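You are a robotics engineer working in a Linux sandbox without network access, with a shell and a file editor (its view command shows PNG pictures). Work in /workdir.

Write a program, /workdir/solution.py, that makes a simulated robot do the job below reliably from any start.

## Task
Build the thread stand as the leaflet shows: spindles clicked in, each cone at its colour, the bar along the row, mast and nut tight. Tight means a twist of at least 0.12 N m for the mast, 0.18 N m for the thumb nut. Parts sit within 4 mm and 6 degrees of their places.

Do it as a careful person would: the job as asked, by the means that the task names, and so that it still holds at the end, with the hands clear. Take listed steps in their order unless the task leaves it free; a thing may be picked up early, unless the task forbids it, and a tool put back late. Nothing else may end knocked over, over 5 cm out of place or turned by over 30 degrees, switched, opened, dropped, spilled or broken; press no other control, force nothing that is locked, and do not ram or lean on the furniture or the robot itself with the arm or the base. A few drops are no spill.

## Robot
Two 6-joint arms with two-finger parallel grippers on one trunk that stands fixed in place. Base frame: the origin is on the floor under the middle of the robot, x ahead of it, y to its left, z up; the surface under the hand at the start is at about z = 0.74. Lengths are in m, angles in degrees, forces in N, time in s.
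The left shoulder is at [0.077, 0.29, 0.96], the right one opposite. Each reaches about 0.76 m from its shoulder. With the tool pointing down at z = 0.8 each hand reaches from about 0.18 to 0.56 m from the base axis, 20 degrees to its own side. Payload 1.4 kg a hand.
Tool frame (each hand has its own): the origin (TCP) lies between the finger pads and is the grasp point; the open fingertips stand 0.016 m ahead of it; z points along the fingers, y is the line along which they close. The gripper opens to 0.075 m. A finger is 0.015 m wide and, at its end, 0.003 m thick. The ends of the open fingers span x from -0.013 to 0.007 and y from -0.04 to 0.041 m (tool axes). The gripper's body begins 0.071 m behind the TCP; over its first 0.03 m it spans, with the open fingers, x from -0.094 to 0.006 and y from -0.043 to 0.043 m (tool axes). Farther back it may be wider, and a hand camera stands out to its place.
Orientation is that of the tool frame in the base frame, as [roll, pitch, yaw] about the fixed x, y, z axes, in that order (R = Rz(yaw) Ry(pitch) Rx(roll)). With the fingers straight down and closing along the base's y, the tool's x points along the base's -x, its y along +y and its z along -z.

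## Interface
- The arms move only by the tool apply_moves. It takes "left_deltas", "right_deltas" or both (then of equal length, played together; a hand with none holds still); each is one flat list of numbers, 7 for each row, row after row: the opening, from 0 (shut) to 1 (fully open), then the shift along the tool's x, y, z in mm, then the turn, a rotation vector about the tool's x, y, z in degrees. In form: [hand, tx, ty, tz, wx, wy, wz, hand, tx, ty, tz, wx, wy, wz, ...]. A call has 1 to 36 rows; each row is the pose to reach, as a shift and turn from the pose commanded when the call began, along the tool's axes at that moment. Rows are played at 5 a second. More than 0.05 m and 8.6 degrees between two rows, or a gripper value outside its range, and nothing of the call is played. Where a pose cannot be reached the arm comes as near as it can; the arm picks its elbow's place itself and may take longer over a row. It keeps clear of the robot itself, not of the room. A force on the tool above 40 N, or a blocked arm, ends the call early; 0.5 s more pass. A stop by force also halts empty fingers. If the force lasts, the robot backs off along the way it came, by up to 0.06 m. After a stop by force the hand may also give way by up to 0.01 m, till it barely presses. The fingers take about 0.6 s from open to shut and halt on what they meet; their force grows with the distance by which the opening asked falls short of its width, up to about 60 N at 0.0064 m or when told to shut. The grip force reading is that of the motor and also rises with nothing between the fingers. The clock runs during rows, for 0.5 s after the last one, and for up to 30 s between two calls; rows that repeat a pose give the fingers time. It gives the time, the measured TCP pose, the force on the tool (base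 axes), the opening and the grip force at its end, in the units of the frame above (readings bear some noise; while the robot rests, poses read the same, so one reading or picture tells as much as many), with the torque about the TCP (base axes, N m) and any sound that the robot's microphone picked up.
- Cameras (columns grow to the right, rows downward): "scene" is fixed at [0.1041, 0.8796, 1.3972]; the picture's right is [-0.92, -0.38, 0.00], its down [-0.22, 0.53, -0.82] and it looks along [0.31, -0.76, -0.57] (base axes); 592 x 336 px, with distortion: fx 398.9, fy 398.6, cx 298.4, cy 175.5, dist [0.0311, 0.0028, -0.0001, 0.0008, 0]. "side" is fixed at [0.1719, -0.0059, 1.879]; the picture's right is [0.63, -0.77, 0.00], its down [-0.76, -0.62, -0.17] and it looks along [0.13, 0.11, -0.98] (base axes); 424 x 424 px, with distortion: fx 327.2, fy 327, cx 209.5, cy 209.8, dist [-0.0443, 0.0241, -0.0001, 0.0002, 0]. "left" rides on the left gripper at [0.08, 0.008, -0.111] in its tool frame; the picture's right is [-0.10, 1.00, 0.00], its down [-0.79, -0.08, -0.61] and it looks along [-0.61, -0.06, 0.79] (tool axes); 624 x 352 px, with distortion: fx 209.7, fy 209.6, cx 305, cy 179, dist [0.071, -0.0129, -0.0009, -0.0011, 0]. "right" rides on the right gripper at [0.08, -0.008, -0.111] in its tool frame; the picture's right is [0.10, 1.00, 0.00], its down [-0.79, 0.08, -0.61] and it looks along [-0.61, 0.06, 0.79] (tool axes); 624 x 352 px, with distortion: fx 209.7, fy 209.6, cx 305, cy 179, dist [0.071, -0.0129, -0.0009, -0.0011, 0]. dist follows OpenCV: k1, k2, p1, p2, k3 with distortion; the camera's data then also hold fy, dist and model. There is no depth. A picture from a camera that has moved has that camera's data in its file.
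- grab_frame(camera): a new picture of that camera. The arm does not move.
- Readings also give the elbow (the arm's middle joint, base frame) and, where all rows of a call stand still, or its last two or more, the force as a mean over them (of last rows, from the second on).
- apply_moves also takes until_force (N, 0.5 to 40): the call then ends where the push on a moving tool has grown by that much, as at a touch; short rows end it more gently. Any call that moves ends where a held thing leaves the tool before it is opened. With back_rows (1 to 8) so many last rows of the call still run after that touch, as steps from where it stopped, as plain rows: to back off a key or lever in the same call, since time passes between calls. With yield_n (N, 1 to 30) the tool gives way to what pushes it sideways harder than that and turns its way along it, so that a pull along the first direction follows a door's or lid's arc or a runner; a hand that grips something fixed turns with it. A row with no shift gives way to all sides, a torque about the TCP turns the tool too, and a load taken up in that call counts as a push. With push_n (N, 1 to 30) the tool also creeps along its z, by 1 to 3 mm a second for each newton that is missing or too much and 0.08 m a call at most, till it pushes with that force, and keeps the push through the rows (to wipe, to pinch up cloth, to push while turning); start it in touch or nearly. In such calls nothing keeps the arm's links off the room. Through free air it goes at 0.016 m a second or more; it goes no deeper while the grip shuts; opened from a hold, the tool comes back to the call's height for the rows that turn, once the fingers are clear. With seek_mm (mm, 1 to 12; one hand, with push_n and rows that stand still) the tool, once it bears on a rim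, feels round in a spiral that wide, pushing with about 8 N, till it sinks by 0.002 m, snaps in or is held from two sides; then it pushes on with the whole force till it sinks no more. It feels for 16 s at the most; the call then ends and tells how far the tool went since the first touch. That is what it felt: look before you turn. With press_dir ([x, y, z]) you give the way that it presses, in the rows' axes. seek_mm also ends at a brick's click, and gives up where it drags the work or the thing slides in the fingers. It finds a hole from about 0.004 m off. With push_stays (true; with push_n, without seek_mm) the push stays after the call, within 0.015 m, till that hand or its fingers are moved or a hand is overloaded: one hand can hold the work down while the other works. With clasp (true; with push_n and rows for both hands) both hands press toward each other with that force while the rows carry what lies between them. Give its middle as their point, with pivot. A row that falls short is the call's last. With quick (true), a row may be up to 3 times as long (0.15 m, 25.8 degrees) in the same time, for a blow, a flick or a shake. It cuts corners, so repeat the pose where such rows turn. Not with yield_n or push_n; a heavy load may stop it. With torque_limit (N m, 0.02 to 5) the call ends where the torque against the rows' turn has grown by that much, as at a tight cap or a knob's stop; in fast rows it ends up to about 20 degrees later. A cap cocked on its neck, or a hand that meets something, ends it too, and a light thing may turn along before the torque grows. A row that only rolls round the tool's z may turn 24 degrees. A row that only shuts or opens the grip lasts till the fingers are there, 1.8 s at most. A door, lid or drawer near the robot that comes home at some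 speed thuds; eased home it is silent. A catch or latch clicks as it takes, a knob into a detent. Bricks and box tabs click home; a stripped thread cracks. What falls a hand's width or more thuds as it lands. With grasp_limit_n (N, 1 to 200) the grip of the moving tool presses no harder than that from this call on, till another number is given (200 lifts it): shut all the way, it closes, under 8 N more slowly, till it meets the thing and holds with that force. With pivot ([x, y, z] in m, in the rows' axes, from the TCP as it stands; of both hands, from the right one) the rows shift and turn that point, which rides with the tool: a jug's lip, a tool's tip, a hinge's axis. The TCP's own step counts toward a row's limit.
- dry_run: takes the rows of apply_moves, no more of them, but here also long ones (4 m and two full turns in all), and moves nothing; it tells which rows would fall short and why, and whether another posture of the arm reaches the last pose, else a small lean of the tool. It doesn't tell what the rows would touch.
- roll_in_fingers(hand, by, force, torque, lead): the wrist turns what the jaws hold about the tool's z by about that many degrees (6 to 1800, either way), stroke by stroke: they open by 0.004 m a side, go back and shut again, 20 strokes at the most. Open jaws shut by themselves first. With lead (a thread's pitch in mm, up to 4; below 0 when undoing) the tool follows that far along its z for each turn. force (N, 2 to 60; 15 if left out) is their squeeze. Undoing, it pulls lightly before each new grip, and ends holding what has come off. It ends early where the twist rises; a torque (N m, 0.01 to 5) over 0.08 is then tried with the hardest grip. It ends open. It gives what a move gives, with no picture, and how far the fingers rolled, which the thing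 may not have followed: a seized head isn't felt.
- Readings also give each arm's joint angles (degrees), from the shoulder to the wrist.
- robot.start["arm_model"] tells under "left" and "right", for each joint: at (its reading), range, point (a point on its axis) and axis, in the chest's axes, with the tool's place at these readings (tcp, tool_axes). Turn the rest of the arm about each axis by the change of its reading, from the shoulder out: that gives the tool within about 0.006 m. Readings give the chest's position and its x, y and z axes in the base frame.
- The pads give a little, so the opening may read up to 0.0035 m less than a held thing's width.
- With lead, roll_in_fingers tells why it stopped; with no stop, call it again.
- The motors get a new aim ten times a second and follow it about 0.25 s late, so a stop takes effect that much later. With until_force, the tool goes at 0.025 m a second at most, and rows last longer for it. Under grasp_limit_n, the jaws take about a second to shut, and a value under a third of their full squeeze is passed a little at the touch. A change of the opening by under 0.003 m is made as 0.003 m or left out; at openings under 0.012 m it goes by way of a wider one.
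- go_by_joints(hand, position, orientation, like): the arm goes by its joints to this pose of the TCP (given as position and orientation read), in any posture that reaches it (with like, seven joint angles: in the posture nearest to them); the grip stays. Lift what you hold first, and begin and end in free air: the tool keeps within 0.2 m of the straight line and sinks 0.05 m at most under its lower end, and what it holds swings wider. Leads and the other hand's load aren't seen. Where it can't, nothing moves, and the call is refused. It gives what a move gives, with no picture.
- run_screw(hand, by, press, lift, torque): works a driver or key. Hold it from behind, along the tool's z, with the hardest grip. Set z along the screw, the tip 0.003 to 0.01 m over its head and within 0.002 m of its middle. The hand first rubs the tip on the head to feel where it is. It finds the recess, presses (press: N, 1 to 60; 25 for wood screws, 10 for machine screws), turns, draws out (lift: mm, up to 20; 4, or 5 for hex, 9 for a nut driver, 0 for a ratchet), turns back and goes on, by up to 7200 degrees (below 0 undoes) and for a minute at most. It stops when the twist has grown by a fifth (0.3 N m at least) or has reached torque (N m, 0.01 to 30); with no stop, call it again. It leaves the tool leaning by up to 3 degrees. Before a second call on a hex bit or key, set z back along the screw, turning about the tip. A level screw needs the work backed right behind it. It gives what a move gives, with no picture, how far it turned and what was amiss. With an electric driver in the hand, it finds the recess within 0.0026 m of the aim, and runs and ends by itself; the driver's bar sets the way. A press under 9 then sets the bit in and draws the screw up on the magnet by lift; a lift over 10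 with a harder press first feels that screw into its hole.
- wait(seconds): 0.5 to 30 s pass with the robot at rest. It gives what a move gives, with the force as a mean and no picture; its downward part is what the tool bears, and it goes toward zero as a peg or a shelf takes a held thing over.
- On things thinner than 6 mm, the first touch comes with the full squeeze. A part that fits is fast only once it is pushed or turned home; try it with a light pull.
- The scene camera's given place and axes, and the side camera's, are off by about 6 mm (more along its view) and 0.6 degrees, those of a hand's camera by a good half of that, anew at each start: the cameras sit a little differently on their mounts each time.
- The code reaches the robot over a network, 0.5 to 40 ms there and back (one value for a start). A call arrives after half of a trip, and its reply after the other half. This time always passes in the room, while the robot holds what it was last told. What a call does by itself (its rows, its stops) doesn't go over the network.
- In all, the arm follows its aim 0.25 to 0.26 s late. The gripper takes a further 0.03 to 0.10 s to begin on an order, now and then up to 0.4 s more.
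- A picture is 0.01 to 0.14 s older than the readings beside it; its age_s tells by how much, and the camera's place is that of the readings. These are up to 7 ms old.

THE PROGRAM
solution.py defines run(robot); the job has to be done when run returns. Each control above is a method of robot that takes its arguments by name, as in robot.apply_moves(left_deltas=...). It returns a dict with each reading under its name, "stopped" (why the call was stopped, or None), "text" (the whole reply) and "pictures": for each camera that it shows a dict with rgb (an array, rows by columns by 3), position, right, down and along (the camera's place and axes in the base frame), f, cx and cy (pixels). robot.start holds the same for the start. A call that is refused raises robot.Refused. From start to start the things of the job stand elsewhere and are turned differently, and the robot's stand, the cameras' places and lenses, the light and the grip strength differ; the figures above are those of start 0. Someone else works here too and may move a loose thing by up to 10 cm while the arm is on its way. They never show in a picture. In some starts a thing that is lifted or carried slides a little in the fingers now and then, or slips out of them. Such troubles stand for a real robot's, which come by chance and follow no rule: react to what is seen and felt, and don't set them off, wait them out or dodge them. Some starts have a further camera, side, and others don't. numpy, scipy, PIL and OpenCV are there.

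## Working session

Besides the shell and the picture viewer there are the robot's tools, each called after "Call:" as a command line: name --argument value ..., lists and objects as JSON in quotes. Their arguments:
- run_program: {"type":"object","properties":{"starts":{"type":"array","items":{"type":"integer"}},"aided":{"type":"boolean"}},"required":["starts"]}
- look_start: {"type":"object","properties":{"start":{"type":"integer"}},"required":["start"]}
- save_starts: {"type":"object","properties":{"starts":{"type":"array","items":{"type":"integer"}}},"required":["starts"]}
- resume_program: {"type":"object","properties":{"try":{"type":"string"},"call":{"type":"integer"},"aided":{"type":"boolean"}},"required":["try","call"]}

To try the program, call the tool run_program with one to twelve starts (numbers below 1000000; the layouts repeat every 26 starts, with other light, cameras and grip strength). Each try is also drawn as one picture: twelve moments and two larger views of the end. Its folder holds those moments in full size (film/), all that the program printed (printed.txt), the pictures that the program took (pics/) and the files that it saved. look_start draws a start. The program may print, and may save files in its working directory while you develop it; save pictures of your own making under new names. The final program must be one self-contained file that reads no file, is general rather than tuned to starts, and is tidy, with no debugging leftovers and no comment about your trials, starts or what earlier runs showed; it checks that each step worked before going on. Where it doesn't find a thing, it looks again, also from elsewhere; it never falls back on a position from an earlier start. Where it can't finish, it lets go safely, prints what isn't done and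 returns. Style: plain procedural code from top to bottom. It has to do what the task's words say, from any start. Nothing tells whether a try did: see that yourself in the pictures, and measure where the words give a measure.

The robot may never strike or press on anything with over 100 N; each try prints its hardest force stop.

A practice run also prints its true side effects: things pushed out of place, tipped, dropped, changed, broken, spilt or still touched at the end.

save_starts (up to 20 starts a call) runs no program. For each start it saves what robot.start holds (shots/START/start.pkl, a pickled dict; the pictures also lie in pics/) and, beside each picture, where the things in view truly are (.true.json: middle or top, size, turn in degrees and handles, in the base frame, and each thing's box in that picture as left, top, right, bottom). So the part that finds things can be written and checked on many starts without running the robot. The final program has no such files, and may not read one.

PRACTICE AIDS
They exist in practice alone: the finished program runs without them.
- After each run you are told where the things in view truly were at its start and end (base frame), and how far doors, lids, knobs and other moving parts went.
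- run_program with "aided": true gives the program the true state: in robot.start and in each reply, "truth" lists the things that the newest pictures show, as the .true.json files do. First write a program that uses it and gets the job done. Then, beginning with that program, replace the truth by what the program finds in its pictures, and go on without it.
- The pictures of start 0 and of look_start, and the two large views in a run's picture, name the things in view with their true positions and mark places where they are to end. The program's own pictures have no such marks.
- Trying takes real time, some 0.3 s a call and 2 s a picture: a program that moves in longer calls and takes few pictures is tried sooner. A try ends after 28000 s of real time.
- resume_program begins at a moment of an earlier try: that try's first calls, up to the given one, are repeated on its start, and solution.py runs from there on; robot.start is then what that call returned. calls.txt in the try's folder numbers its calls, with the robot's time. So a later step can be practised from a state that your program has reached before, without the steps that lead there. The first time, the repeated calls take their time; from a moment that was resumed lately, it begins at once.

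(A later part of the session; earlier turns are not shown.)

```bash
cd /workdir; cat src/d_room.py src/e_sight.py
```

```text
# ---------------------------------------------------------------- the things and the room they take

SEATS = np.array([[-140, 5.2, 0], [-56, 5.2, 0], [56, 5.2, 0], [140, 5.2, 0]]) * MM
MIDDLE = np.array([0, 5.2, 0]) * MM
COLOURS = ['yellow', 'orange', 'teal', 'purple']


def solid(corners):
    corners = np.array(corners, float) * MM
    planes = np.unique(ConvexHull(corners).equations.round(7), axis=0)
    return SimpleNamespace(planes=planes, low=corners.min(0), high=corners.max(0))


def drum(r0, r1, z0, z1, x=0, y=0):
    return solid([(x + r * np.cos(a), y + r * np.sin(a), z)
                  for r, z in ((r0, z0), (r1, z1)) for a in np.arange(12) * 30 * DEG])


def block(x0, x1, y0, y1, z0, z1):
    return solid([(x, y, z) for x in (x0, x1) for y in (y0, y1) for z in (z0, z1)])


def finger(side, levels):
    return solid([(x, side * y, z) for z, back, thickness in levels for x in (6, back) for y in (0, thickness)])


def beads(a, b, radius, count):
    return np.c_[np.linspace(a, b, count), np.full(count, radius)] * MM


SOLIDS = {
    'base': [block(-180, 180, -50, 50, 0, 13)] + [drum(12, 12, 13, 28.5, x, 5.2) for x in (-140, -56, 0, 56, 140)],
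    'rack': [block(-115, 115, -30, 30, 0, 22)],
    'rest': [block(-101, 101, -20, 20, 0, 12)],
    'spindle': [drum(3.5, 3.5, 0, 99), drum(7, 7, 12, 15)],
    'mast': [drum(4, 4, 0, 12), drum(9, 9, 12, 15), drum(6, 6, 15, 185), drum(10.5, 10.5, 185, 211),
             drum(3, 3, 211, 230)],
    'dish': [drum(33, 33, 0, 4), drum(10, 10, 4, 15)],
    'adapter': [drum(18, 15, 0, 42)],
    'cone': [drum(30.5, 25, 8, 103), drum(18, 14.3, 0, 113)],
    'bar': [block(-158, 158, -9, 9, 0, 8)],
    'nut': [drum(6, 6, 0, 4), drum(12.2, 12.2, 4, 14)],
    'leaflet': [solid([(x, y, z) for x in (-220, 220) for y, z in ((0, 0), (110, 280), (300, 280), (300, 0))])],
    'zone': [block(0, 600, -900, 900, 0, 250), block(-250, 0, -900, 900, 0, 125)],
    'trunk': [block(-100, 160, -420, 420, 100, 185), block(-60, 60, -60, 60, 0, 1200),
              drum(55, 55, 185, 260, 60, 300), drum(55, 55, 185, 260, 60, -300)],
    'palm': [block(-96, 7, -43, 43, -86, -56), drum(29, 29, -240, -86, -44), block(-44, 106, -16, 16, -140, -112)],
    **{name: [finger(side, [(16, -6, 3), (-20, -41, 15)]), finger(side, [(-20, -41, 15), (-58, -96, 29)])]
       for name, side in (('finger+', 1), ('finger-', -1))}}
LOAD_BEADS = {
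    'spindle': beads((0, 0, 6), (0, 0, 95), 7, 9),
    'mast': beads((0, 0, 9), (0, 0, 222), 10, 15),
    'dish': np.vstack([beads((x, -y, 4), (x, y, 4), 9, 4) for x, y in ((-22, 13), (-8, 24), (8, 24), (22, 13))]),
    'adapter': beads((0, 0, 12), (0, 0, 30), 20, 2),
    'cone': beads((0, 0, 22), (0, 0, 88), 33, 4),
    'bar': beads((-152, 0, 4), (152, 0, 4), 11, 21),
    'nut': beads((0, 0, 7), (0, 0, 7), 13, 1)}
FINGER_BEADS = np.vstack([beads((6 - r, r, z), (back + r, r, z), r, count) for z, back, r, count in (
    (14, -7, 2, 3), (9, -12, 2.5, 3), (2, -18, 3.5, 3), (-6, -26, 5, 3), (-15, -36, 6.5, 3), (-25, -48, 9, 3),
    (-36, -63, 12, 3), (-50, -88, 14.5, 4))])
HAND_BEADS = np.vstack([beads((-81, y, -71), (-8, y, -71), 16, 5) for y in (-28, 0, 28)] + [
    beads((-83, -25, -96), (-83, 25, -96), 16, 3), beads((-44, 0, -105), (-44, 0, -200), 33, 5),
    beads((0, 0, -124), (70, 0, -124), 13, 5), beads((90, 0, -124), (90, 0, -124), 22, 1)])


def make_thing(kind, place, R=np.eye(3), parent=None, colour=None):
    """A thing has its pose in its parent's axes: those of the room, of another thing or of an arm's tool."""
    return SimpleNamespace(kind=kind, colour=colour, parent=parent, place=np.array(place, float), R=R,
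                           pivot=np.zeros(3), slack=np.zeros(6), bias=np.zeros(1))


def lever(point, axes):
    """The twists of shifts along these axes and of turns about them through a point."""
    return np.block([[axes, np.cross(point, axes.T).T], [np.zeros((3, 3)), axes]])


def frame(thing, stances=None):
    """A thing's place and axes in the room, and for each adjustable vector the twists by which it moves the thing."""
    if thing is None:
        return np.zeros(3), np.eye(3), []
    if hasattr(thing, 'stance'):
        stance = stances[thing.name] if stances else thing.stance
        p, R, axes, points = chain(thing, stance.q + stance.play + thing.zero + sag(thing, stance.q))
        joints = np.vstack([np.cross(points + thing.shift, axes).T, axes.T])
        return p + thing.shift, R, [(stance.play, joints), (thing.zero, joints), (thing.shift, np.eye(6, 3))]
    p, R, levers = frame(thing.parent, stances)
    pivot = p + R @ (thing.place + thing.R @ thing.pivot)
    R = R @ thing.R
    turned = R @ turn(thing.slack[3:])
    return pivot + R @ thing.slack[:3] - turned @ thing.pivot, turned, levers + [(thing.slack, lever(pivot, R))]


def place_of(thing):
    return frame(thing)[0]


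def yaw_of(R):
    return np.arctan2(R[1, 0] - R[0, 1], R[0, 0] + R[1, 1])


def put(thing, place, R, parent=None):
    """Sets a thing's pose, given in the room's axes, and what carries it from now on."""
    p0, R0, _ = frame(parent)
    thing.parent, thing.place, thing.R = parent, R0.T @ (place - p0), R0.T @ R
    thing.slack[:] = 0


def things_of(kind):
    return [thing for thing in world.things if thing.kind == kind]


def other_arm(arm):
    return world.arms[arm is world.arms[0]]


def arm_beads(arm, q, width, load=None):
    """Spheres that cover the hand, its load and the arm, the upper arm last: centres (n, m, 3) and radii (m)."""
    p, R, _, points = chain(arm, q + arm.zero + sag(arm, q))
    p, points = p + arm.shift, points + arm.shift
    jaw = FINGER_BEADS + [0, width / 2, 0, 0]
    local = [jaw, jaw * [1, -1, 1, 1], HAND_BEADS]
    if load is not None:
        (p_load, R_load, _), (p_tool, R_tool, _) = frame(load), frame(arm)
        own = LOAD_BEADS[load.kind]
        local.append(np.c_[(own[:, :3] @ R_load.T + p_load - p_tool) @ R_tool, own[:, 3]])
    local = np.vstack(local)
    centres, radii = [p[:, None] + local[:, :3] @ np.swapaxes(R, 1, 2)], [local[:, 3]]
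    wrist = p + R @ [-0.044, 0, -0.166]
    for a, b, radius, count in ((wrist, wrist + 1.6 * (points[:, 4] - wrist), 0.036, 3),
                                (points[:, 4], points[:, 3], 0.042, 3), (points[:, 3], points[:, 2], 0.045, 7),
                                (points[:, 2], points[:, 1], 0.045, 6)):
        centres.append(np.linspace(a, b, count, axis=1))
        radii.append(np.full(count, radius))
    return np.concatenate(centres, 1), np.concatenate(radii)


def gaps_to(thing, centres, radii):
    """How far each sphere is from a thing, up to 0.05 m."""
    p, R, _ = frame(thing)
    gaps = np.full(centres.shape[:-1], 0.05)
    radii = np.broadcast_to(radii, gaps.shape)
    solids = SOLIDS[thing.kind]
    low, high = np.min([s.low for s in solids], 0), np.max([s.high for s in solids], 0)
    middle, half = p + R @ (low + high) / 2, np.abs(R) @ (high - low) / 2 + 0.04
    near = np.abs(centres[..., 2] - middle[2]) < half[2] + radii
    near[near] = (np.abs(centres[near] - middle) < half + radii[near][:, None]).all(1)
    local = (centres[near] - p) @ R
    gaps[near] = np.min([(local @ s.planes[:, :3].T + s.planes[:, 3]).max(1) for s in solids], 0) - radii[near]
    return gaps


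def clearance(arm, q, width, load=None, ignore=(), mind_other=True):
    """The smallest gap between the arm and anything else, for each of these postures."""
    centres, radii = arm_beads(arm, q, width, load)
    upper = centres[:, -6:]
    gaps = np.full(centres.shape[:2], 0.05)
    if mind_other:
        other = other_arm(arm)
        theirs, their_radii = arm_beads(other, other.q[None], other.width, other.load)
        distance, index = cKDTree(theirs[0]).query(centres, distance_upper_bound=0.17)
        gaps = np.minimum(gaps, distance - np.append(their_radii, 0)[index] - radii - 0.025)
    gaps, centres, radii = np.minimum(gaps[:, :-6], gaps[:, -6:].min(1, keepdims=True)), centres[:, :-6], radii[:-6]
    gaps = np.minimum(gaps, centres[..., 2] - radii - TABLE + 10 * MM * (radii < 4 * MM))
    gaps = np.minimum(gaps, gaps_to(world.trunk, centres, radii + 0.02))
    for thing in world.things:
        if thing is not arm.load and not any(thing is skipped for skipped in ignore):
            gaps = np.minimum(gaps, gaps_to(thing, centres, radii))
    camera = centres[:, 2 * len(FINGER_BEADS) + len(HAND_BEADS) - 1, None]
    return np.minimum(gaps.min(1), np.linalg.norm(upper - camera, axis=2).min(1) - 0.08)


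def bearing(arm, place):
    """The heading from the arm's foot to a place."""
    return np.arctan2(place[..., 1] - arm.point[0, 1], place[..., 0] - arm.point[0, 0])


def wrist_is_safe(q):
    return np.abs(q[..., 4] - 90 * DEG) < 70 * DEG


def find_route(arm, goal, width, margin):
    """The shortest chain of postures to the goal that keeps a margin, checked lazily on a random roadmap."""
    ends = np.array([arm.q, goal])
    p, R = tool_pose(arm, ends)
    draw = world.random.uniform
    count = 160
    heading = draw(bearing(arm, p).min() - 0.4, bearing(arm, p).max() + 0.4, count)
    spots = arm.point[0] + np.c_[np.cos(heading), np.sin(heading), np.zeros(count)] * draw(0.22, 0.58, (count, 1))
    spots[:, 2] = draw(0.9, 1.17, count)
    axes = facing(heading + draw(-0.9, 0.9, count), draw(0.1, 1.0, count))
    side = np.arange(count // 2) % 2
    spots[:len(side)] = p[side] + draw([-0.06, -0.06, 0], [0.06, 0.06, 0.16], (len(side), 3))
    axes[:len(side)] = turn(draw(-0.25, 0.25, (len(side), 3))) @ R[side]
    nodes, ok = solve(arm, spots, axes)
    nodes = nodes[ok & wrist_is_safe(nodes)]
    nodes = np.vstack([ends, nodes[clearance(arm, nodes, width, arm.load) > margin]])
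    lengths = np.linalg.norm((nodes[:, None] - nodes) * [0.5, 0.5, 0.35, 0.22, 0.22, 0.15], axis=2)
    costs = lengths + 0.08
    end_gaps = clearance(arm, ends, width, arm.load)
    proven = set()
    for _ in range(250):
        total, before = dijkstra(costs, indices=0, return_predecessors=True)
        if not np.isfinite(total[1]):
            break
        route = [1]
        while route[0] != 0:
            route.insert(0, before[route[0]])
        for a, b in zip(route, route[1:]):
            if (a, b) not in proven:
                path = np.linspace(nodes[a], nodes[b], int(lengths[a, b] / 0.008) + 3)
                away = np.linalg.norm(tool_pose(arm, path)[0][:, None] - p, axis=2)
                needed = np.minimum(margin, (end_gaps - 2 * MM + 0.15 * away).min(1))
                if (clearance(arm, path, width, arm.load) < needed).any():
                    costs[a, b] = costs[b, a] = 0
                    break
                proven.add((a, b))
        else:
            return list(nodes[route[1:]])
    return None


def travel(arm, goal, opening=None):
    """Goes to a posture round everything that is known."""
    arm.opening = arm.opening if opening is None else opening
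    for margin in (0.028, 0.02, 0.013, 0.008):
        route = find_route(arm, goal, max(arm.width, arm.opening), margin)
        if route:
            return move_through(arm, route)
    raise Setback(f'the {arm.name} arm finds no free way')


def park(arm):
    """Takes the arm up and out to its own side."""
    side = np.sign(arm.point[0, 1])
    goal, _ = solve(arm, np.array([0.2, 0.58 * side, 1.09]), facing(60 * DEG * side, 25 * DEG))
    if np.abs(goal - arm.q).max() > 5 * DEG:
        travel(arm, goal)
        resync(arm)


# ---------------------------------------------------------------- pictures, and fitting outlines to them

PLAY = np.array([0.15, 0.05, 0.05, 0.08, 0.2, 0.2]) * DEG
FINGER_EDGE = np.array([(-37.4, 1.3, -20), (-7.1, -0.1, 14.2), (4.6, 0.3, 16.2), (5.7, 2.6, 15.7), (5.8, 7.5, -11.8),
                        (5.9, 17, -35)]) * MM

# How red, green and blue step up from outside an edge to inside it; all zero where either way is possible.
STEPS = {'any': (0, 0, 0), 'dark': (-0.35, -0.35, -0.3), 'bright': (0.3, 0.3, 0.4), 'plate': (1, 0, -0.3),
         'wood': (1, 0, -0.8), 'brass': (0.6, 0.4, -1), 'yellow': (0.5, 0.5, -1), 'orange': (1, -0.5, -0.5),
         'teal': (-1, 0.5, 0.5), 'purple': (0.5, -1.2, 0.7)}
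LABEL_STEPS = [(0.2, 0.2, -1), (0.5, -0.2, -0.8), (-1, 0, 0), (0, -1, 0)]

# Flat rectangles: step, middle x and y, half length, half width, height.
RECTANGLES = {
    'base': [(STEPS['plate'], 0, 0, 179.2, 49.6, 13)] + [
        (step, x, -39.3, 17.85, 6.85, 13) for step, x in zip(LABEL_STEPS, (-140, -56, 56, 140))],
    'rack': [(STEPS['wood'], 0, 0, 115, 30, 22)],
    'bar': [(STEPS['bright'], 0, 0, 158, 9, 8)]}
# Round bodies: step, radius and height below, radius and height above, which ends show, middle x and y.
ROUNDS = {
    'base': [('dark', 3.85, 28.5, 3.85, 28.5, 'both', x, 5.2) for x in (-140, -56, 0, 56, 140)],
    'bar': [('dark', 3.5, 8, 3.5, 8, 'both', 0, 0)] + [('dark', 2, 8.5, 2, 8.5, 'both', x, 0) for x in (-140, -56, 56, 140)],
    'spindle': [('any', 3.5, 18, 3.5, 97.5, 'top', 0, 0), ('any', 7, 12, 7, 15, 'both', 0, 0),
                ('any', 3.5, 0.5, 3.5, 9, 'foot', 0, 0)],
    'mast': [('dark', 10.5, 185, 10.5, 211, 'both', 0, 0), ('any', 6, 20, 6, 180, '', 0, 0),
             ('any', 3, 215, 3, 229.5, 'top', 0, 0), ('any', 9, 12, 9, 15, 'both', 0, 0),
             ('any', 4, 0.5, 4, 9, 'foot', 0, 0)],
    'dish': [('dark', 33, 0, 33, 4, 'both', 0, 0)],
    'adapter': [('any', 17.5, 0, 14.5, 42, 'both', 0, 0), ('dark', 4, 42, 4, 42, 'both', 0, 0)],
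    'cone': [('colour', 30.5, 8, 25, 103, 'both', 0, 0), ('dark', 12.3, 113, 12.3, 113, 'both', 0, 0)],
    'nut': [('brass', 12.2, 4, 12.2, 14, 'both', 0, 0)]}


def mount_camera(arm):
    picture = world.robot.start['pictures'][arm.name]
    p, R, _, _ = chain(arm, arm.q)
    left, _, right = np.linalg.svd(np.array([picture['right'], picture['down'], picture['along']]).T)
    arm.camera = make_thing('camera', R.T @ (picture['position'] - p), R.T @ left @ right, arm)
    arm.focal = np.array([picture['f'], picture.get('fy', picture['f'])])
    arm.centre = np.array([picture['cx'], picture['cy']])
    arm.dist = np.array(picture.get('dist', np.zeros(5)))
    arm.gain = np.ones(3) / 150


def stances_now():
    return {arm.name: arm.stance for arm in world.arms}


def look(arm):
    reply = world.robot.grab_frame(camera=arm.name)
    view = SimpleNamespace(arm=arm, rgb=reply['pictures'][arm.name]['rgb'], stances=stances_now())
    dev_look(view, reply)  # DEV
    return view


def image_of(view):
    """The picture with the light and the colour cast evened out."""
    return (view.rgb * view.arm.gain).astype(np.float32)


def project(arm, points):
    """Pixels of points given in the camera's axes."""
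    x, y = np.moveaxis(points[..., :2] / np.maximum(points[..., 2:], 0.2 * np.linalg.norm(points, axis=-1, keepdims=True)), -1, 0)
    k1, k2, p1, p2, _ = arm.dist
    r2 = np.minimum(x * x + y * y, 3.5)
    k = 1 + k1 * r2 + k2 * r2 * r2
    return np.stack([x * k + 2 * p1 * x * y + p2 * (r2 + 2 * x * x),
                     y * k + p1 * (r2 + 2 * y * y) + 2 * p2 * x * y], -1) * arm.focal + arm.centre


def sample(image, pixels):
    return cv2.remap(image, pixels.astype(np.float32), None, cv2.INTER_LINEAR, borderMode=cv2.BORDER_REPLICATE)


def edge_piece(points, inside, step, eye):
    """Resamples a polyline every few pixels: rows of point, direction, a point inside the shape, colour step."""
    along = np.r_[0, np.cumsum(np.linalg.norm(np.diff(unit(points - eye), axis=0), axis=1))]
    count = int(np.clip(along[-1] / 0.016, 2, 36))
    at = (np.arange(count) + 0.5)[:, None] / count * along[-1] + [-1e-4, 1e-4]
    before, after = np.stack([np.interp(at.T, along, column) for column in points.T], -1)
    return np.hstack([(before + after) / 2, unit(after - before), np.tile([*inside, *step], (count, 1))])


def outline(thing, eye):
    """The edges that a thing shows to an eye, both in the thing's own axes."""
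    pieces = []
    if thing.kind.startswith('finger'):
        edge = FINGER_EDGE * [1, 1 if thing.kind == 'finger+' else -1, 1]
        pieces += [edge_piece(edge[i:i + 2], edge[[0, 2, 5]].mean(0), STEPS['dark'], eye) for i in range(5)]
    for step, *size in RECTANGLES.get(thing.kind, []):
        x, y, length, width, z = np.array(size) * MM
        corners = [x, y, z] + np.array([[-1, -1, 0], [1, -1, 0], [1, 1, 0], [-1, 1, 0], [-1, -1, 0]]) * [length, width, 0]
        pieces += [edge_piece(np.linspace(a, b, 12), (x, y, z), step, eye) for a, b in zip(corners, corners[1:])]
    for step, r0, z0, r1, z1, ends, x, y in ROUNDS.get(thing.kind, []):
        step = STEPS[thing.colour if step == 'colour' else step]
        r0, z0, r1, z1, x, y = np.array([r0, z0, r1, z1, x, y]) * MM
        heading = np.arctan2(eye[1] - y, eye[0] - x)
        radius_at_eye = r0 + (r1 - r0) * (eye[2] - z0) / max(z1 - z0, MM)
        half = np.arccos(np.clip(radius_at_eye / np.hypot(eye[0] - x, eye[1] - y), -0.95, 0.95))
        near, far = heading + np.linspace(-half, half, 17), heading + np.linspace(half, 2 * np.pi - half, 17)
        foot, top = (np.c_[x + r * np.cos(a), y + r * np.sin(a), np.full(17, z)] for r, z, a in (
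            (r0, z0, near if eye[2] > z0 else far), (r1, z1, far if eye[2] > z1 else near)))
        lines = [foot] * (ends in ('foot', 'both')) + [top] * (ends in ('top', 'both'))
        if z1 - z0 > 5 * MM:
            lines += [np.linspace([x + r0 * np.cos(a), y + r0 * np.sin(a), z0],
                                  [x + r1 * np.cos(a), y + r1 * np.sin(a), z1], 12) for a in near[[0, -1]]]
        pieces += [edge_piece(line, (x, y, (z0 + z1) / 2), step, eye) for line in lines]
    return np.vstack(pieces)


def fingers_of(arm, width):
    return [make_thing(kind, [0, side * width / 2, 0], parent=arm) for kind, side in (('finger+', 1), ('finger-', -1))]


def screens(arm, stances):
    """All that may stand in the way of this arm's camera, with its pose at these stances."""
    things = [thing for thing in world.things if thing.kind not in ('zone', 'leaflet')]
    things.append(make_thing('palm', np.zeros(3), parent=other_arm(arm)))
    for each in world.arms:
        things += fingers_of(each, stances[each.name].width)
    return [(thing, *frame(thing, stances)[:2]) for thing in things]


def hidden(points, eye, blockers, owner=None):
    """Which points cannot be seen from the eye; the thing that they belong to counts a little smaller."""
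    covered = np.zeros(len(points), bool)
    stop = 1 - 6 * MM / np.linalg.norm(points - eye, axis=1)
    for thing, p, R in blockers:
        origin, rays = (eye - p) @ R, (points - eye) @ R
        margin = -0.8 * MM if thing is owner else 1.2 * MM
        for shape in SOLIDS[thing.kind]:
            rate = rays @ shape.planes[:, :3].T + 1e-12
            crossing = (margin - shape.planes[:, 3] - shape.planes[:, :3] @ origin) / rate
            covered |= np.where(rate < 0, crossing, 0).max(1) < np.minimum(np.where(rate > 0, crossing, 1).min(1), stop)
    return covered


def visible_edges(view, thing, blockers):
    """A thing's edges in a picture: pixel, outward normal, colour step, and how twists shift them along the normal."""
    eye, axes, camera_levers = frame(view.arm.camera, view.stances)
    p, R, levers = frame(thing, view.stances)
    edges = outline(thing, (eye - p) @ R)
    points = edges[:, :3] @ R.T + p
    seen = (points - eye) @ axes
    pixels = project(view.arm, seen)
    ok = (pixels > 3).all(1) & (pixels < np.array(view.rgb.shape[1::-1]) - 4).all(1) & (seen[:, 2] > 0.03)
    if not thing.kind.startswith('finger'):
        ok[ok] = ~hidden(points[ok], eye, blockers, thing)
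    edges, points, seen, pixels = edges[ok], points[ok], seen[ok], pixels[ok]
    slopes = (project(view.arm, seen[:, None] + 1e-5 * axes) - pixels[:, None]) / 1e-5
    normals = unit(np.einsum('nk,nkp->np', edges[:, 3:6] @ R.T, slopes))[:, ::-1] * [1, -1]
    pull = np.einsum('nkp,np->nk', slopes, normals)
    outward = np.sign((pull * ((edges[:, :3] - edges[:, 6:9]) @ R.T)).sum(1))[:, None]
    pull = pull * outward
    return SimpleNamespace(view=view, thing=thing, pixels=pixels, normals=normals * outward, steps=edges[:, 9:],
                           points=points, own=edges[:, :3], rows=np.c_[pull, np.cross(points, pull)],
                           levers=levers + [(vector, -twists) for vector, twists in camera_levers])


def contrast(change, steps):
    signed = np.einsum('nsc,nc->ns', change, steps)
    return np.where(steps.any(1)[:, None], signed, 0.6 * np.linalg.norm(change, axis=2))


def nearest_edges(image, edges, reach):
    """How far along its normal each edge truly lies, and how sure that is."""
    places = np.arange(-reach - 1.5, reach + 1.51, 0.5)
    line = edges.pixels[:, None] + edges.normals[:, None] * places[:, None]
    across = edges.normals[:, None, ::-1] * [0.8, -0.8]
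    colours = (sample(image, line - across) + sample(image, line) + sample(image, line + across)) / 3
    strength = contrast((colours[:, :-4] + colours[:, 1:-3] - colours[:, 3:-1] - colours[:, 4:]) / 2, edges.steps)
    middle = strength[:, 1:-1]
    peak = (middle >= strength[:, :-2]) & (middle > strength[:, 2:])
    best = np.argmax(peak * np.sqrt(np.clip(middle, 0, 0.4)) * (1 - 0.5 * (places[3:-3] / reach) ** 2), axis=1)
    row = np.arange(len(best))
    a, b, c = (strength[row, best + k] for k in range(3))
    offset = places[3:-3][best] + 0.25 * (c - a) / np.maximum(2 * b - a - c, 1e-6)
    sureness = peak[row, best] * np.clip((b - 0.02) / 0.06, 0, 1)
    return np.where(sureness > 0, offset, 0), sureness


def best_shift(image, group, reach):
    """The shift in the picture that lays these edges on the most contrast."""
    pixels, normals, steps = (np.vstack([getattr(edges, name) for edges in group]) for name in ('pixels', 'normals', 'steps'))
    stride, gap = (1, 1.2) if reach < 20 else (2, 2)
    shifts = np.mgrid[-reach:reach + 1:stride, -reach:reach + 1:stride].reshape(2, -1).T
    moved = pixels[:, None] + shifts
    change = sample(image, moved - gap * normals[:, None]) - sample(image, moved + gap * normals[:, None])
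    score = np.sqrt(np.clip(contrast(change, steps) - 0.02, 0, 0.25)).sum(0)
    return shifts[np.argmax(score * (1 - 0.12 * (shifts ** 2).sum(1) / reach ** 2))]


def root_of(thing):
    return root_of(thing.parent) if hasattr(thing.parent, 'kind') else thing


def fit(sightings, free, reaches=(12, 4, 2.5, 1.5, 1.5)):
    """Adjusts the free vectors, each given with its doubt, till the things' outlines lie on the pictures' edges.

    sightings are pairs of a view and the things to look for in it. A reach over 6 pixels shifts whole outlines.
    Returns the edges, each with how well the picture bears it out.
    """
    dev_snapshot('fit', sightings, free, reaches)  # DEV
    free = list({id(vector): (vector, doubt) for vector, doubt in free}.values())
    ends = np.cumsum([0] + [len(vector) for vector, _ in free])
    columns = {id(vector): slice(a, b) for (vector, _), a, b in zip(free, ends, ends[1:])}
    firmness = 1 / np.concatenate([np.broadcast_to(doubt, len(vector)) for vector, doubt in free]) ** 2
    images = [image_of(view) for view, _ in sightings]
    for reach in reaches:
        found = []
        for (view, things), image in zip(sightings, images):
            blockers = screens(view.arm, view.stances)
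            seen = [edges for edges in (visible_edges(view, thing, blockers) for thing in things) if len(edges.pixels)]
            shifts = {}
            for edges in seen:
                root = root_of(edges.thing)
                if reach <= 6:
                    edges.offset, edges.sureness = nearest_edges(image, edges, reach)
                    continue
                if id(root) not in shifts:
                    shifts[id(root)] = best_shift(image, [e for e in seen if root_of(e.thing) is root], reach)
                edges.offset, edges.sureness = edges.normals @ shifts[id(root)], np.full(len(edges.pixels), 0.03)
            found += seen
        if not found:
            return []
        for edges in found:
            edges.offset = edges.offset - edges.thing.bias[0]
            edges.slopes = np.zeros((len(edges.rows), ends[-1]))
            for vector, effect in [(v, edges.rows @ twists) for v, twists in edges.levers] + [(edges.thing.bias, 1.0)]:
                if id(vector) in columns:
                    edges.slopes[:, columns[id(vector)]] += effect
        slopes = np.vstack([edges.slopes for edges in found])
        offsets, sureness = (np.concatenate([getattr(edges, name) for edges in found]) for name in ('offset', 'sureness'))
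        now = np.concatenate([vector for vector, _ in free])
        change = np.zeros(len(now))
        for spread in np.array([2, 1, 0.5, 0.3, 0.3]) * reach:
            weighted = slopes.T * (sureness / 0.7 ** 2 / (1 + ((offsets - slopes @ change) / spread) ** 2))
            change = np.linalg.solve(weighted @ slopes + np.diag(firmness), weighted @ offsets - firmness * now)
        for vector, _ in free:
            vector += change[columns[id(vector)]]
    for edges in found:
        edges.borne = edges.sureness * (np.abs(edges.offset - edges.slopes @ change) < 0.8)
    return found


def support(found, thing, view=None):
    """The share of a thing's visible outline that the pictures bear out."""
    borne = [edges.borne for edges in found if edges.thing is thing and (view is None or edges.view is view)]
    return sum(b.sum() for b in borne) / (sum(len(b) for b in borne) + 6)
```

```bash
cd /workdir; cat src/f_find.py src/g_survey.py
```

```text
# ---------------------------------------------------------------- finding things on the table

CELL = 3 * MM
GRID = np.stack(np.meshgrid(np.arange(0.12, 0.82, CELL), np.arange(-0.66, 0.72, CELL), indexing='ij'), -1)
TABLE_COLOUR = np.array([0.78, 0.89, 1.0])
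# Each paint's redness and yellowness, their spread, and its least and greatest brightness.
PAINTS = {'table': (-0.038, -0.06, 0.04, 0.5, 1.7), 'grey': (0.002, 0.014, 0.04, 0.56, 3), 'dark': (0, 0, 0.06, 0, 0.62),
          'wood': (0.095, 0.16, 0.07, 0.3, 3), 'brass': (0.085, 0.25, 0.1, 0.3, 3), 'yellow': (0.085, 0.33, 0.11, 0.4, 3),
          'orange': (0.28, 0.29, 0.13, 0.4, 3), 'teal': (-0.27, -0.11, 0.14, 0.2, 3), 'purple': (0.125, -0.14, 0.09, 0.2, 3)}


def disc(inner, outer):
    return lambda x, y: (np.hypot(x, y) >= inner) & (np.hypot(x, y) <= outer)


def oblong(length, width, hollow=None, at=(0, 0)):
    def covers(x, y):
        beyond = np.maximum(np.abs(x - at[0]) - length, np.abs(y - at[1]) - width)
        return (beyond <= 0) & (beyond >= -(hollow or np.inf))
    return covers


# What shows where a thing stands: paint, height, region (mm), and how much it counts, below 0 for its absence.
STENCILS = {
    'base': [('grey', 12, oblong(172, 44), 1), ('grey', 12, oblong(200, 70, 14), -1)] + [
        (colour, 12, oblong(22, 10, at=(x, -39)), 1) for colour, x in zip(COLOURS, (-140, -56, 56, 140))],
    'rack': [('wood', 22, oblong(113, 28), 1), ('wood', 4, oblong(113, 28), 1), ('wood', 22, oblong(127, 42, 10), -1),
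             ('free', 0, oblong(135, 50, 14), 1)],
    'bar': [('grey', 22, oblong(156, 7), 2), ('grey', 22, oblong(170, 22, 10), -2), ('free', 0, oblong(170, 40, 12), 1)],
    'leaflet': [('grey', 4, oblong(210, 25, at=(0, 25)), 1), ('free', 0, oblong(210, 15, at=(0, 15)), -1),
                ('free', 0, oblong(210, 12, at=(0, -12)), 1)],
    'dish': [('dark', 4, disc(0, 31), 1), ('dark', 4, disc(36, 44), -1), ('free', 0, disc(38, 48), 1)],
    'adapter': [('grey', 42, disc(4, 13), 1), ('grey', 22, disc(0, 14), 1), ('grey', 4, disc(0, 16), 1),
                ('free', 0, disc(0, 14), -1), ('free', 0, disc(26, 36), 3)],
    'cone': [('colour', 22, disc(0, 27), 1), ('colour', 90, disc(14, 24), 1), ('free', 0, disc(38, 50), 0.5)],
    'nut': [('brass', 12, disc(3, 11), 1), ('brass', 4, disc(0, 10), 1), ('free', 0, disc(18, 28), 2)]}
OBLONG = ('base', 'rack', 'bar', 'leaflet')


def table_pixels(view, height):
    """Where the cells of the grid at a height lie in a picture, and how much that picture counts for each."""
    eye, axes, _ = frame(view.arm.camera, view.stances)
    seen = (np.dstack([GRID, np.full(GRID.shape[:2], TABLE + height * MM)]) - eye) @ axes
    pixels = project(view.arm, seen).astype(np.float32)
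    half = view.stances[view.arm.name].width / 2
    hand = np.array([(x, side * (y + half), z) for side in (1, -1) for x, y, z in (
        (0.009, 0.007, 0.02), (0.009, 0.036, -0.058), (-0.09, 0.036, -0.058))])
    mask = np.ones(view.rgb.shape[:2], np.float32)
    corners = project(view.arm, (hand - view.arm.camera.place) @ view.arm.camera.R)
    cv2.fillConvexPoly(mask, cv2.convexHull(np.vstack([corners, corners + [0, 300]]).astype(np.int32)), 0)
    return pixels, cv2.remap(mask, pixels, None, cv2.INTER_NEAREST) * (seen[..., 2] > 0.05) / (seen ** 2).sum(2)


def balance(arm, views):
    """Sets a camera's gains so that the table gets its standard colour."""
    middle = (np.abs(GRID - [0.42, 0]) < [0.2, 0.45]).all(2)
    colours = []
    for view in views:
        pixels, weight = table_pixels(view, 0)
        colours.append(sample(view.rgb, pixels)[middle & (weight > 0)].astype(float))
    colours = np.vstack(colours)
    hues = colours / (colours.sum(1, keepdims=True) + 1)
    arm.gain = TABLE_COLOUR / np.median(colours[np.abs(hues - np.median(hues, 0)).max(1) < 0.015], 0)


def likeness(image, paint):
    redness, yellowness, spread, darkest, brightest = PAINTS[paint]
    r, g, b = np.moveaxis(cv2.GaussianBlur(image, (0, 0), 0.6), 2, 0)
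    total, bright = r + g + b + 0.15, np.maximum(np.maximum(r, g), b)
    off = (((r - g) / total - redness) ** 2 + (((r + g) / 2 - b) / total - yellowness) ** 2) / spread ** 2
    return (np.exp(-off * off) * np.clip(np.minimum(bright - darkest, brightest - bright) / 0.12 + 0.5, 0, 1)).astype(np.float32)


def chart(views):
    """Maps of the table, by paint and height, of how far the pictures agree that the paint is there."""
    wanted = {(paint, height) for stencil in STENCILS.values() for name, height, _, _ in stencil
              for paint in (COLOURS if name == 'colour' else [name]) if name != 'free'}
    heights = {height for _, height in wanted} | {0}
    sums = dict.fromkeys(wanted, 0)
    weights = dict.fromkeys(heights, 1.0)
    free = np.zeros(GRID.shape[:2])
    for view in views:
        image = image_of(view)
        paints = {paint: likeness(image, paint) for paint in PAINTS}
        for height in heights:
            pixels, weight = table_pixels(view, height)
            weights[height] = weights[height] + weight
            for paint, _ in (key for key in wanted if key[1] == height):
                sums[paint, height] = sums[paint, height] + weight * sample(paints[paint], pixels)
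            if height == 0:
                free = np.maximum(free, (weight > 0) * sample(paints['table'], pixels))
    return {('free', 0): free, **{key: total / weights[key[1]] for key, total in sums.items()}}


def match(maps, kind, colour=None):
    """For each cell, how well a thing of this kind fits there, and at which yaw."""
    reach, yaws = (74, np.arange(-135, -44, 3.0) * DEG) if kind in OBLONG else (17, np.zeros(1))
    x, y = np.mgrid[-reach:reach + 1, -reach:reach + 1] * CELL / MM
    scores = np.ones((len(yaws), *GRID.shape[:2]), np.float32)
    for score, yaw in zip(scores, yaws):
        for paint, height, region, weight in STENCILS[kind]:
            kernel = region(x * np.cos(yaw) + y * np.sin(yaw), y * np.cos(yaw) - x * np.sin(yaw)).astype(np.float32)
            share = cv2.filter2D(maps[colour if paint == 'colour' else paint, height].astype(np.float32), -1,
                                 kernel / kernel.sum(), borderType=cv2.BORDER_CONSTANT)
            score *= np.clip(share if weight > 0 else 1 - share, 0.03, 1) ** abs(weight)
    return scores.max(0) ** (1 / len(STENCILS[kind])), yaws[scores.argmax(0)]


def spot(maps, kind, colour=None, count=1, known=()):
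    """The best fitting things of a kind that do not stand where known ones do, each with its score."""
    scores, yaws = match(maps, kind, colour)
    cells = np.dstack([GRID, np.full(GRID.shape[:2], TABLE + 8 * MM)])
    found = []
    for thing in known:
        scores[gaps_to(thing, cells, np.array(0.0)) < 12 * MM] = 0
    for _ in range(count):
        best = np.unravel_index(scores.argmax(), scores.shape)
        thing = make_thing(kind, [*GRID[best], TABLE + (14 * MM if kind == 'bar' else 0)], turn(yaws[best] * UP), colour=colour)
        thing.score = scores[best]
        scores[np.linalg.norm(GRID - GRID[best], axis=2) < 0.04] = 0
        found.append(thing)
    return found


# ---------------------------------------------------------------- survey and calibration

FIXED = 1e-6
ON_TABLE = np.array([8 * MM, 8 * MM, FIXED, FIXED, FIXED, 2 * DEG])
# Tool x, y, z, yaw and pitch (degrees) from which the left hand surveys its side; the right one mirrors them.
OUTLOOKS = np.array([(0.24, 0.47, 1.0, 0, 3), (0.32, 0.50, 0.99, -55, 22), (0.36, 0.30, 1.0, -10, 8),
                     (0.26, 0.24, 1.0, -5, 3), (0.26, 0.08, 1.02, -12, 12), (0.38, 0.10, 1.06, -25, 25),
                     (0.30, 0.0, 1.06, -75, 27), (0.30, 0.20, 0.98, 70, 14)])
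WANTED = [('rack', None, 1), ('bar', None, 1), *(('cone', colour, 1) for colour in COLOURS), ('dish', None, 4),
          ('adapter', None, 4), ('nut', None, 1)]


def calibrate(views, reaches):
    """Fits joint offsets, camera mounts and the base's pose to these pictures; returns those that show the base."""
    base = world.base
    free = [(base.slack, [0.05, 0.05, FIXED, FIXED, FIXED, 6 * DEG]), (base.bias, 0.3)]
    sightings = [(view, [base]) for view in views]
    for arm in world.arms:
        free += [(arm.zero, 2.2 * DEG), (arm.shift, 10 * MM), (arm.camera.slack, [3.5 * MM] * 3 + [0.35 * DEG] * 3)]
        sightings += [(view, fingers_of(arm, view.stances[arm.name].width)) for view in views if view.arm is arm][:2]
    free += [(view.stances[view.arm.name].play, PLAY) for view in views]
    found = fit(sightings, free, reaches)
    return [view for view in views if support(found, base, view) > 0.4]


def shows_base(view):
    return len(visible_edges(view, world.base, screens(view.arm, view.stances)).pixels) > 70


def find_base(views):
    """Finds the base plate in each arm's pictures and makes both arms agree on where it is."""
    world.base, anchors = None, []
    for arm in world.arms:
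        own = [view for view in views if view.arm is arm]
        balance(arm, own)
        own.sort(key=lambda view: -table_pixels(view, 0)[1][(np.abs(GRID - [0.4, 0.04]) < [0.1, 0.25]).all(2)].clip(0, 1).sum())
        seen, view = max(((spot(chart([view]), 'base')[0], view) for view in own[:4]), key=lambda pair: pair[0].score)
        if seen.score < 0.15:
            raise Setback(f'the {arm.name} camera does not find the base')
        world.base = world.base or seen
        p, R, _ = frame(world.base)
        swing = yaw_of(R) - yaw_of(seen.R)
        foot = arm.point[0] + arm.shift
        arm.zero[0] += swing * arm.axis[0, 2]
        arm.shift += p - foot - turn(swing * UP) @ (seen.place - foot)
        anchors.append(view)
        calibrate(anchors, (12, 6, 5, 4, 3, 2))
    return calibrate([view for view in views if shows_base(view)], (26, 6, 4, 3, 2))


def level(thing):
    """Takes over a thing's fitted place and heading, with the thing standing upright at its old height."""
    p, R, _ = frame(thing)
    put(thing, [p[0], p[1], thing.place[2]], turn(yaw_of(R) * UP))


def viewpoints(arm, target, distances, elevations, skews, margin):
    """The free postures with the target in the clear part of the picture, and the camera's place in each."""
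    around, distance, elevation, skew, below = (values.ravel() for values in np.meshgrid(
        np.arange(0, 360, 15) * DEG, distances, np.array(elevations) * DEG, np.array(skews) * DEG, [14 * DEG, 25 * DEG]))
    eyes = target + distance[:, None] * np.c_[np.cos(elevation) * np.cos(around), np.cos(elevation) * np.sin(around),
                                              np.sin(elevation)]
    R = facing(around + np.pi + skew, 52.4 * DEG - elevation + below)
    q, ok = solve(arm, eyes - R @ arm.camera.place, R)
    ok &= wrist_is_safe(q) & (q > arm.low + 3 * DEG).all(1) & (q < arm.high - 3 * DEG).all(1)
    ok[ok] = clearance(arm, q[ok], WIDEST, arm.load) > margin
    return q[ok], eyes[ok]


def look_from(arm, postures):
    """Takes a picture from each of these postures that can be reached, and parks the arm."""
    views = []
    for q in postures:
        try:
            travel(arm, q)
        except Setback as setback:
            print(f'a view is left out: {setback}')
            continue
        views.append(look(arm))
    park(arm)
    return views


def look_round(scatter):
    """Pictures of the whole table from above all that may stand on it."""
    for arm in sorted(world.arms, key=lambda arm: -abs(tool_pose(arm)[0][1])):
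        park(arm)
    zone = make_thing('zone', [0.4, 0, TABLE])
    world.things.append(zone)
    views = []
    try:
        for arm in world.arms:
            side = np.sign(arm.point[0, 1])
            poses = OUTLOOKS + scatter * world.random.uniform(-1, 1, OUTLOOKS.shape) * [0.03, 0.06, 0, 15, 0]
            q, ok = solve(arm, poses[:, :3] * [1, side, 1], facing(poses[:, 3] * side * DEG, poses[:, 4] * DEG))
            views += look_from(arm, q[ok & (clearance(arm, q, WIDEST, arm.load) > 0.02)])
    finally:
        world.things = [thing for thing in world.things if thing is not zone]
    return views


def look_closely(arm, target, count):
    """Pictures of a place from postures that differ as much as they can."""
    q, _ = viewpoints(arm, target, [0.24, 0.3], [35, 50, 65], [0], 0.035)
    chosen = [arm.q]
    for _ in range(min(count, len(q))):
        chosen.append(q[np.linalg.norm(q[:, None] - chosen, axis=2).min(1).argmax()])
    return look_from(arm, sorted(chosen[1:], key=lambda posture: posture[5]))


def refine(views, things):
    """Sharpens the places of things that stand on the table; returns how well the pictures bear each out."""
    sightings = [(view, things) for view in views]
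    free = [(thing.slack, ON_TABLE) for thing in things] + [(view.stances[view.arm.name].play, PLAY) for view in views]
    found = fit(sightings, free, (5, 3, 2))
    for thing in things:
        level(thing)
    return [support(found, thing) for thing in things]


def fill_rack(views, rack, counts):
    """Finds out in which of the rack's holes the mast and the spindles stand."""
    holes = list(np.arange(-2, 3) * 45 * MM)
    for kind in ('mast', 'spindle'):
        rods = [make_thing(kind, [x, 0, 10 * MM], parent=rack) for x in holes] if counts[kind] else []
        for rod in rods:
            found = fit([(view, [rod]) for view in views], [(rod.slack, [1.5 * MM] * 3 + [0.5 * DEG] * 3)], (3, 2))
            rod.score = support(found, rod)
            rod.slack[:] = 0
        say(kind, 'in rack', np.array([rod.score for rod in rods]))  # DEV
        for rod in sorted(rods, key=lambda rod: -rod.score)[:counts[kind]]:
            if rod.score > 0.4:
                world.things.append(rod)
                holes.remove(rod.place[0])


def is_placed(thing):
    return thing is not world.base and root_of(thing) is world.base


def take_stock(views):
    """Replaces what is known of the loose things by what these pictures show."""
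    dev_snapshot('stock', views)  # DEV
    kept = [thing for thing in world.things if is_placed(thing) or thing.kind == 'rest' or any(thing is arm.load for arm in world.arms)]
    world.things = [world.base] + kept
    maps = chart(views)
    if refine(views, [world.base])[0] < 0.5:
        seen = spot(maps, 'base')[0]
        put(world.base, seen.place, seen.R)
        refine(views, [world.base])
    world.things += [leaflet for leaflet in spot(maps, 'leaflet') if leaflet.score > 0.6]
    loose = []
    for kind, colour, count in WANTED:
        count -= sum(thing.kind == kind and thing.colour == colour for thing in kept)
        loose += [thing for thing in spot(maps, kind, colour, count, world.things + loose) if thing.score > 0.55]
    world.things += loose
    for thing, borne in zip(loose, refine(views, loose)):
        say('  ', thing.kind, thing.colour, place_of(thing) * 1000, 'score %.2f borne %.2f' % (thing.score, borne))  # DEV
        if borne < 0.3:
            world.things = [other for other in world.things if other is not thing]
        elif thing.kind == 'bar' and not things_of('rest'):
            world.things.append(make_thing('rest', [*thing.place[:2], TABLE], thing.R))
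    for rack in things_of('rack'):
        fill_rack(views, rack, {'mast': 1 - len(things_of('mast')), 'spindle': 4 - len(things_of('spindle'))})


def first_survey():
    """Finds the base, calibrates both arms on it from afar and from close by, and finds all the parts."""
    world.things = [make_thing('zone', [0.4, 0, TABLE])]
    views = look_round(0)
    world.things = []
    showing = calibrate(find_base(views), (3, 2, 1.5))
    take_stock(views)
    close = [view for arm in world.arms for view in look_closely(arm, place_of(world.base), 4)]
    showing = calibrate(showing + [view for view in close if shows_base(view)], (10, 4, 2.5, 1.5, 1.5))
    if min(sum(view.arm is arm for view in showing) for arm in world.arms) < 3:
        raise Setback('the base is not seen well enough to calibrate the arms')
    say('calibrated', len(showing), [(a.zero / DEG, a.shift * 1000, a.camera.slack[:3] * 1000) for a in world.arms])  # DEV
    level(world.base)
    world.things = [thing for thing in world.things if thing.kind != 'rest']
    take_stock(views + close)
```

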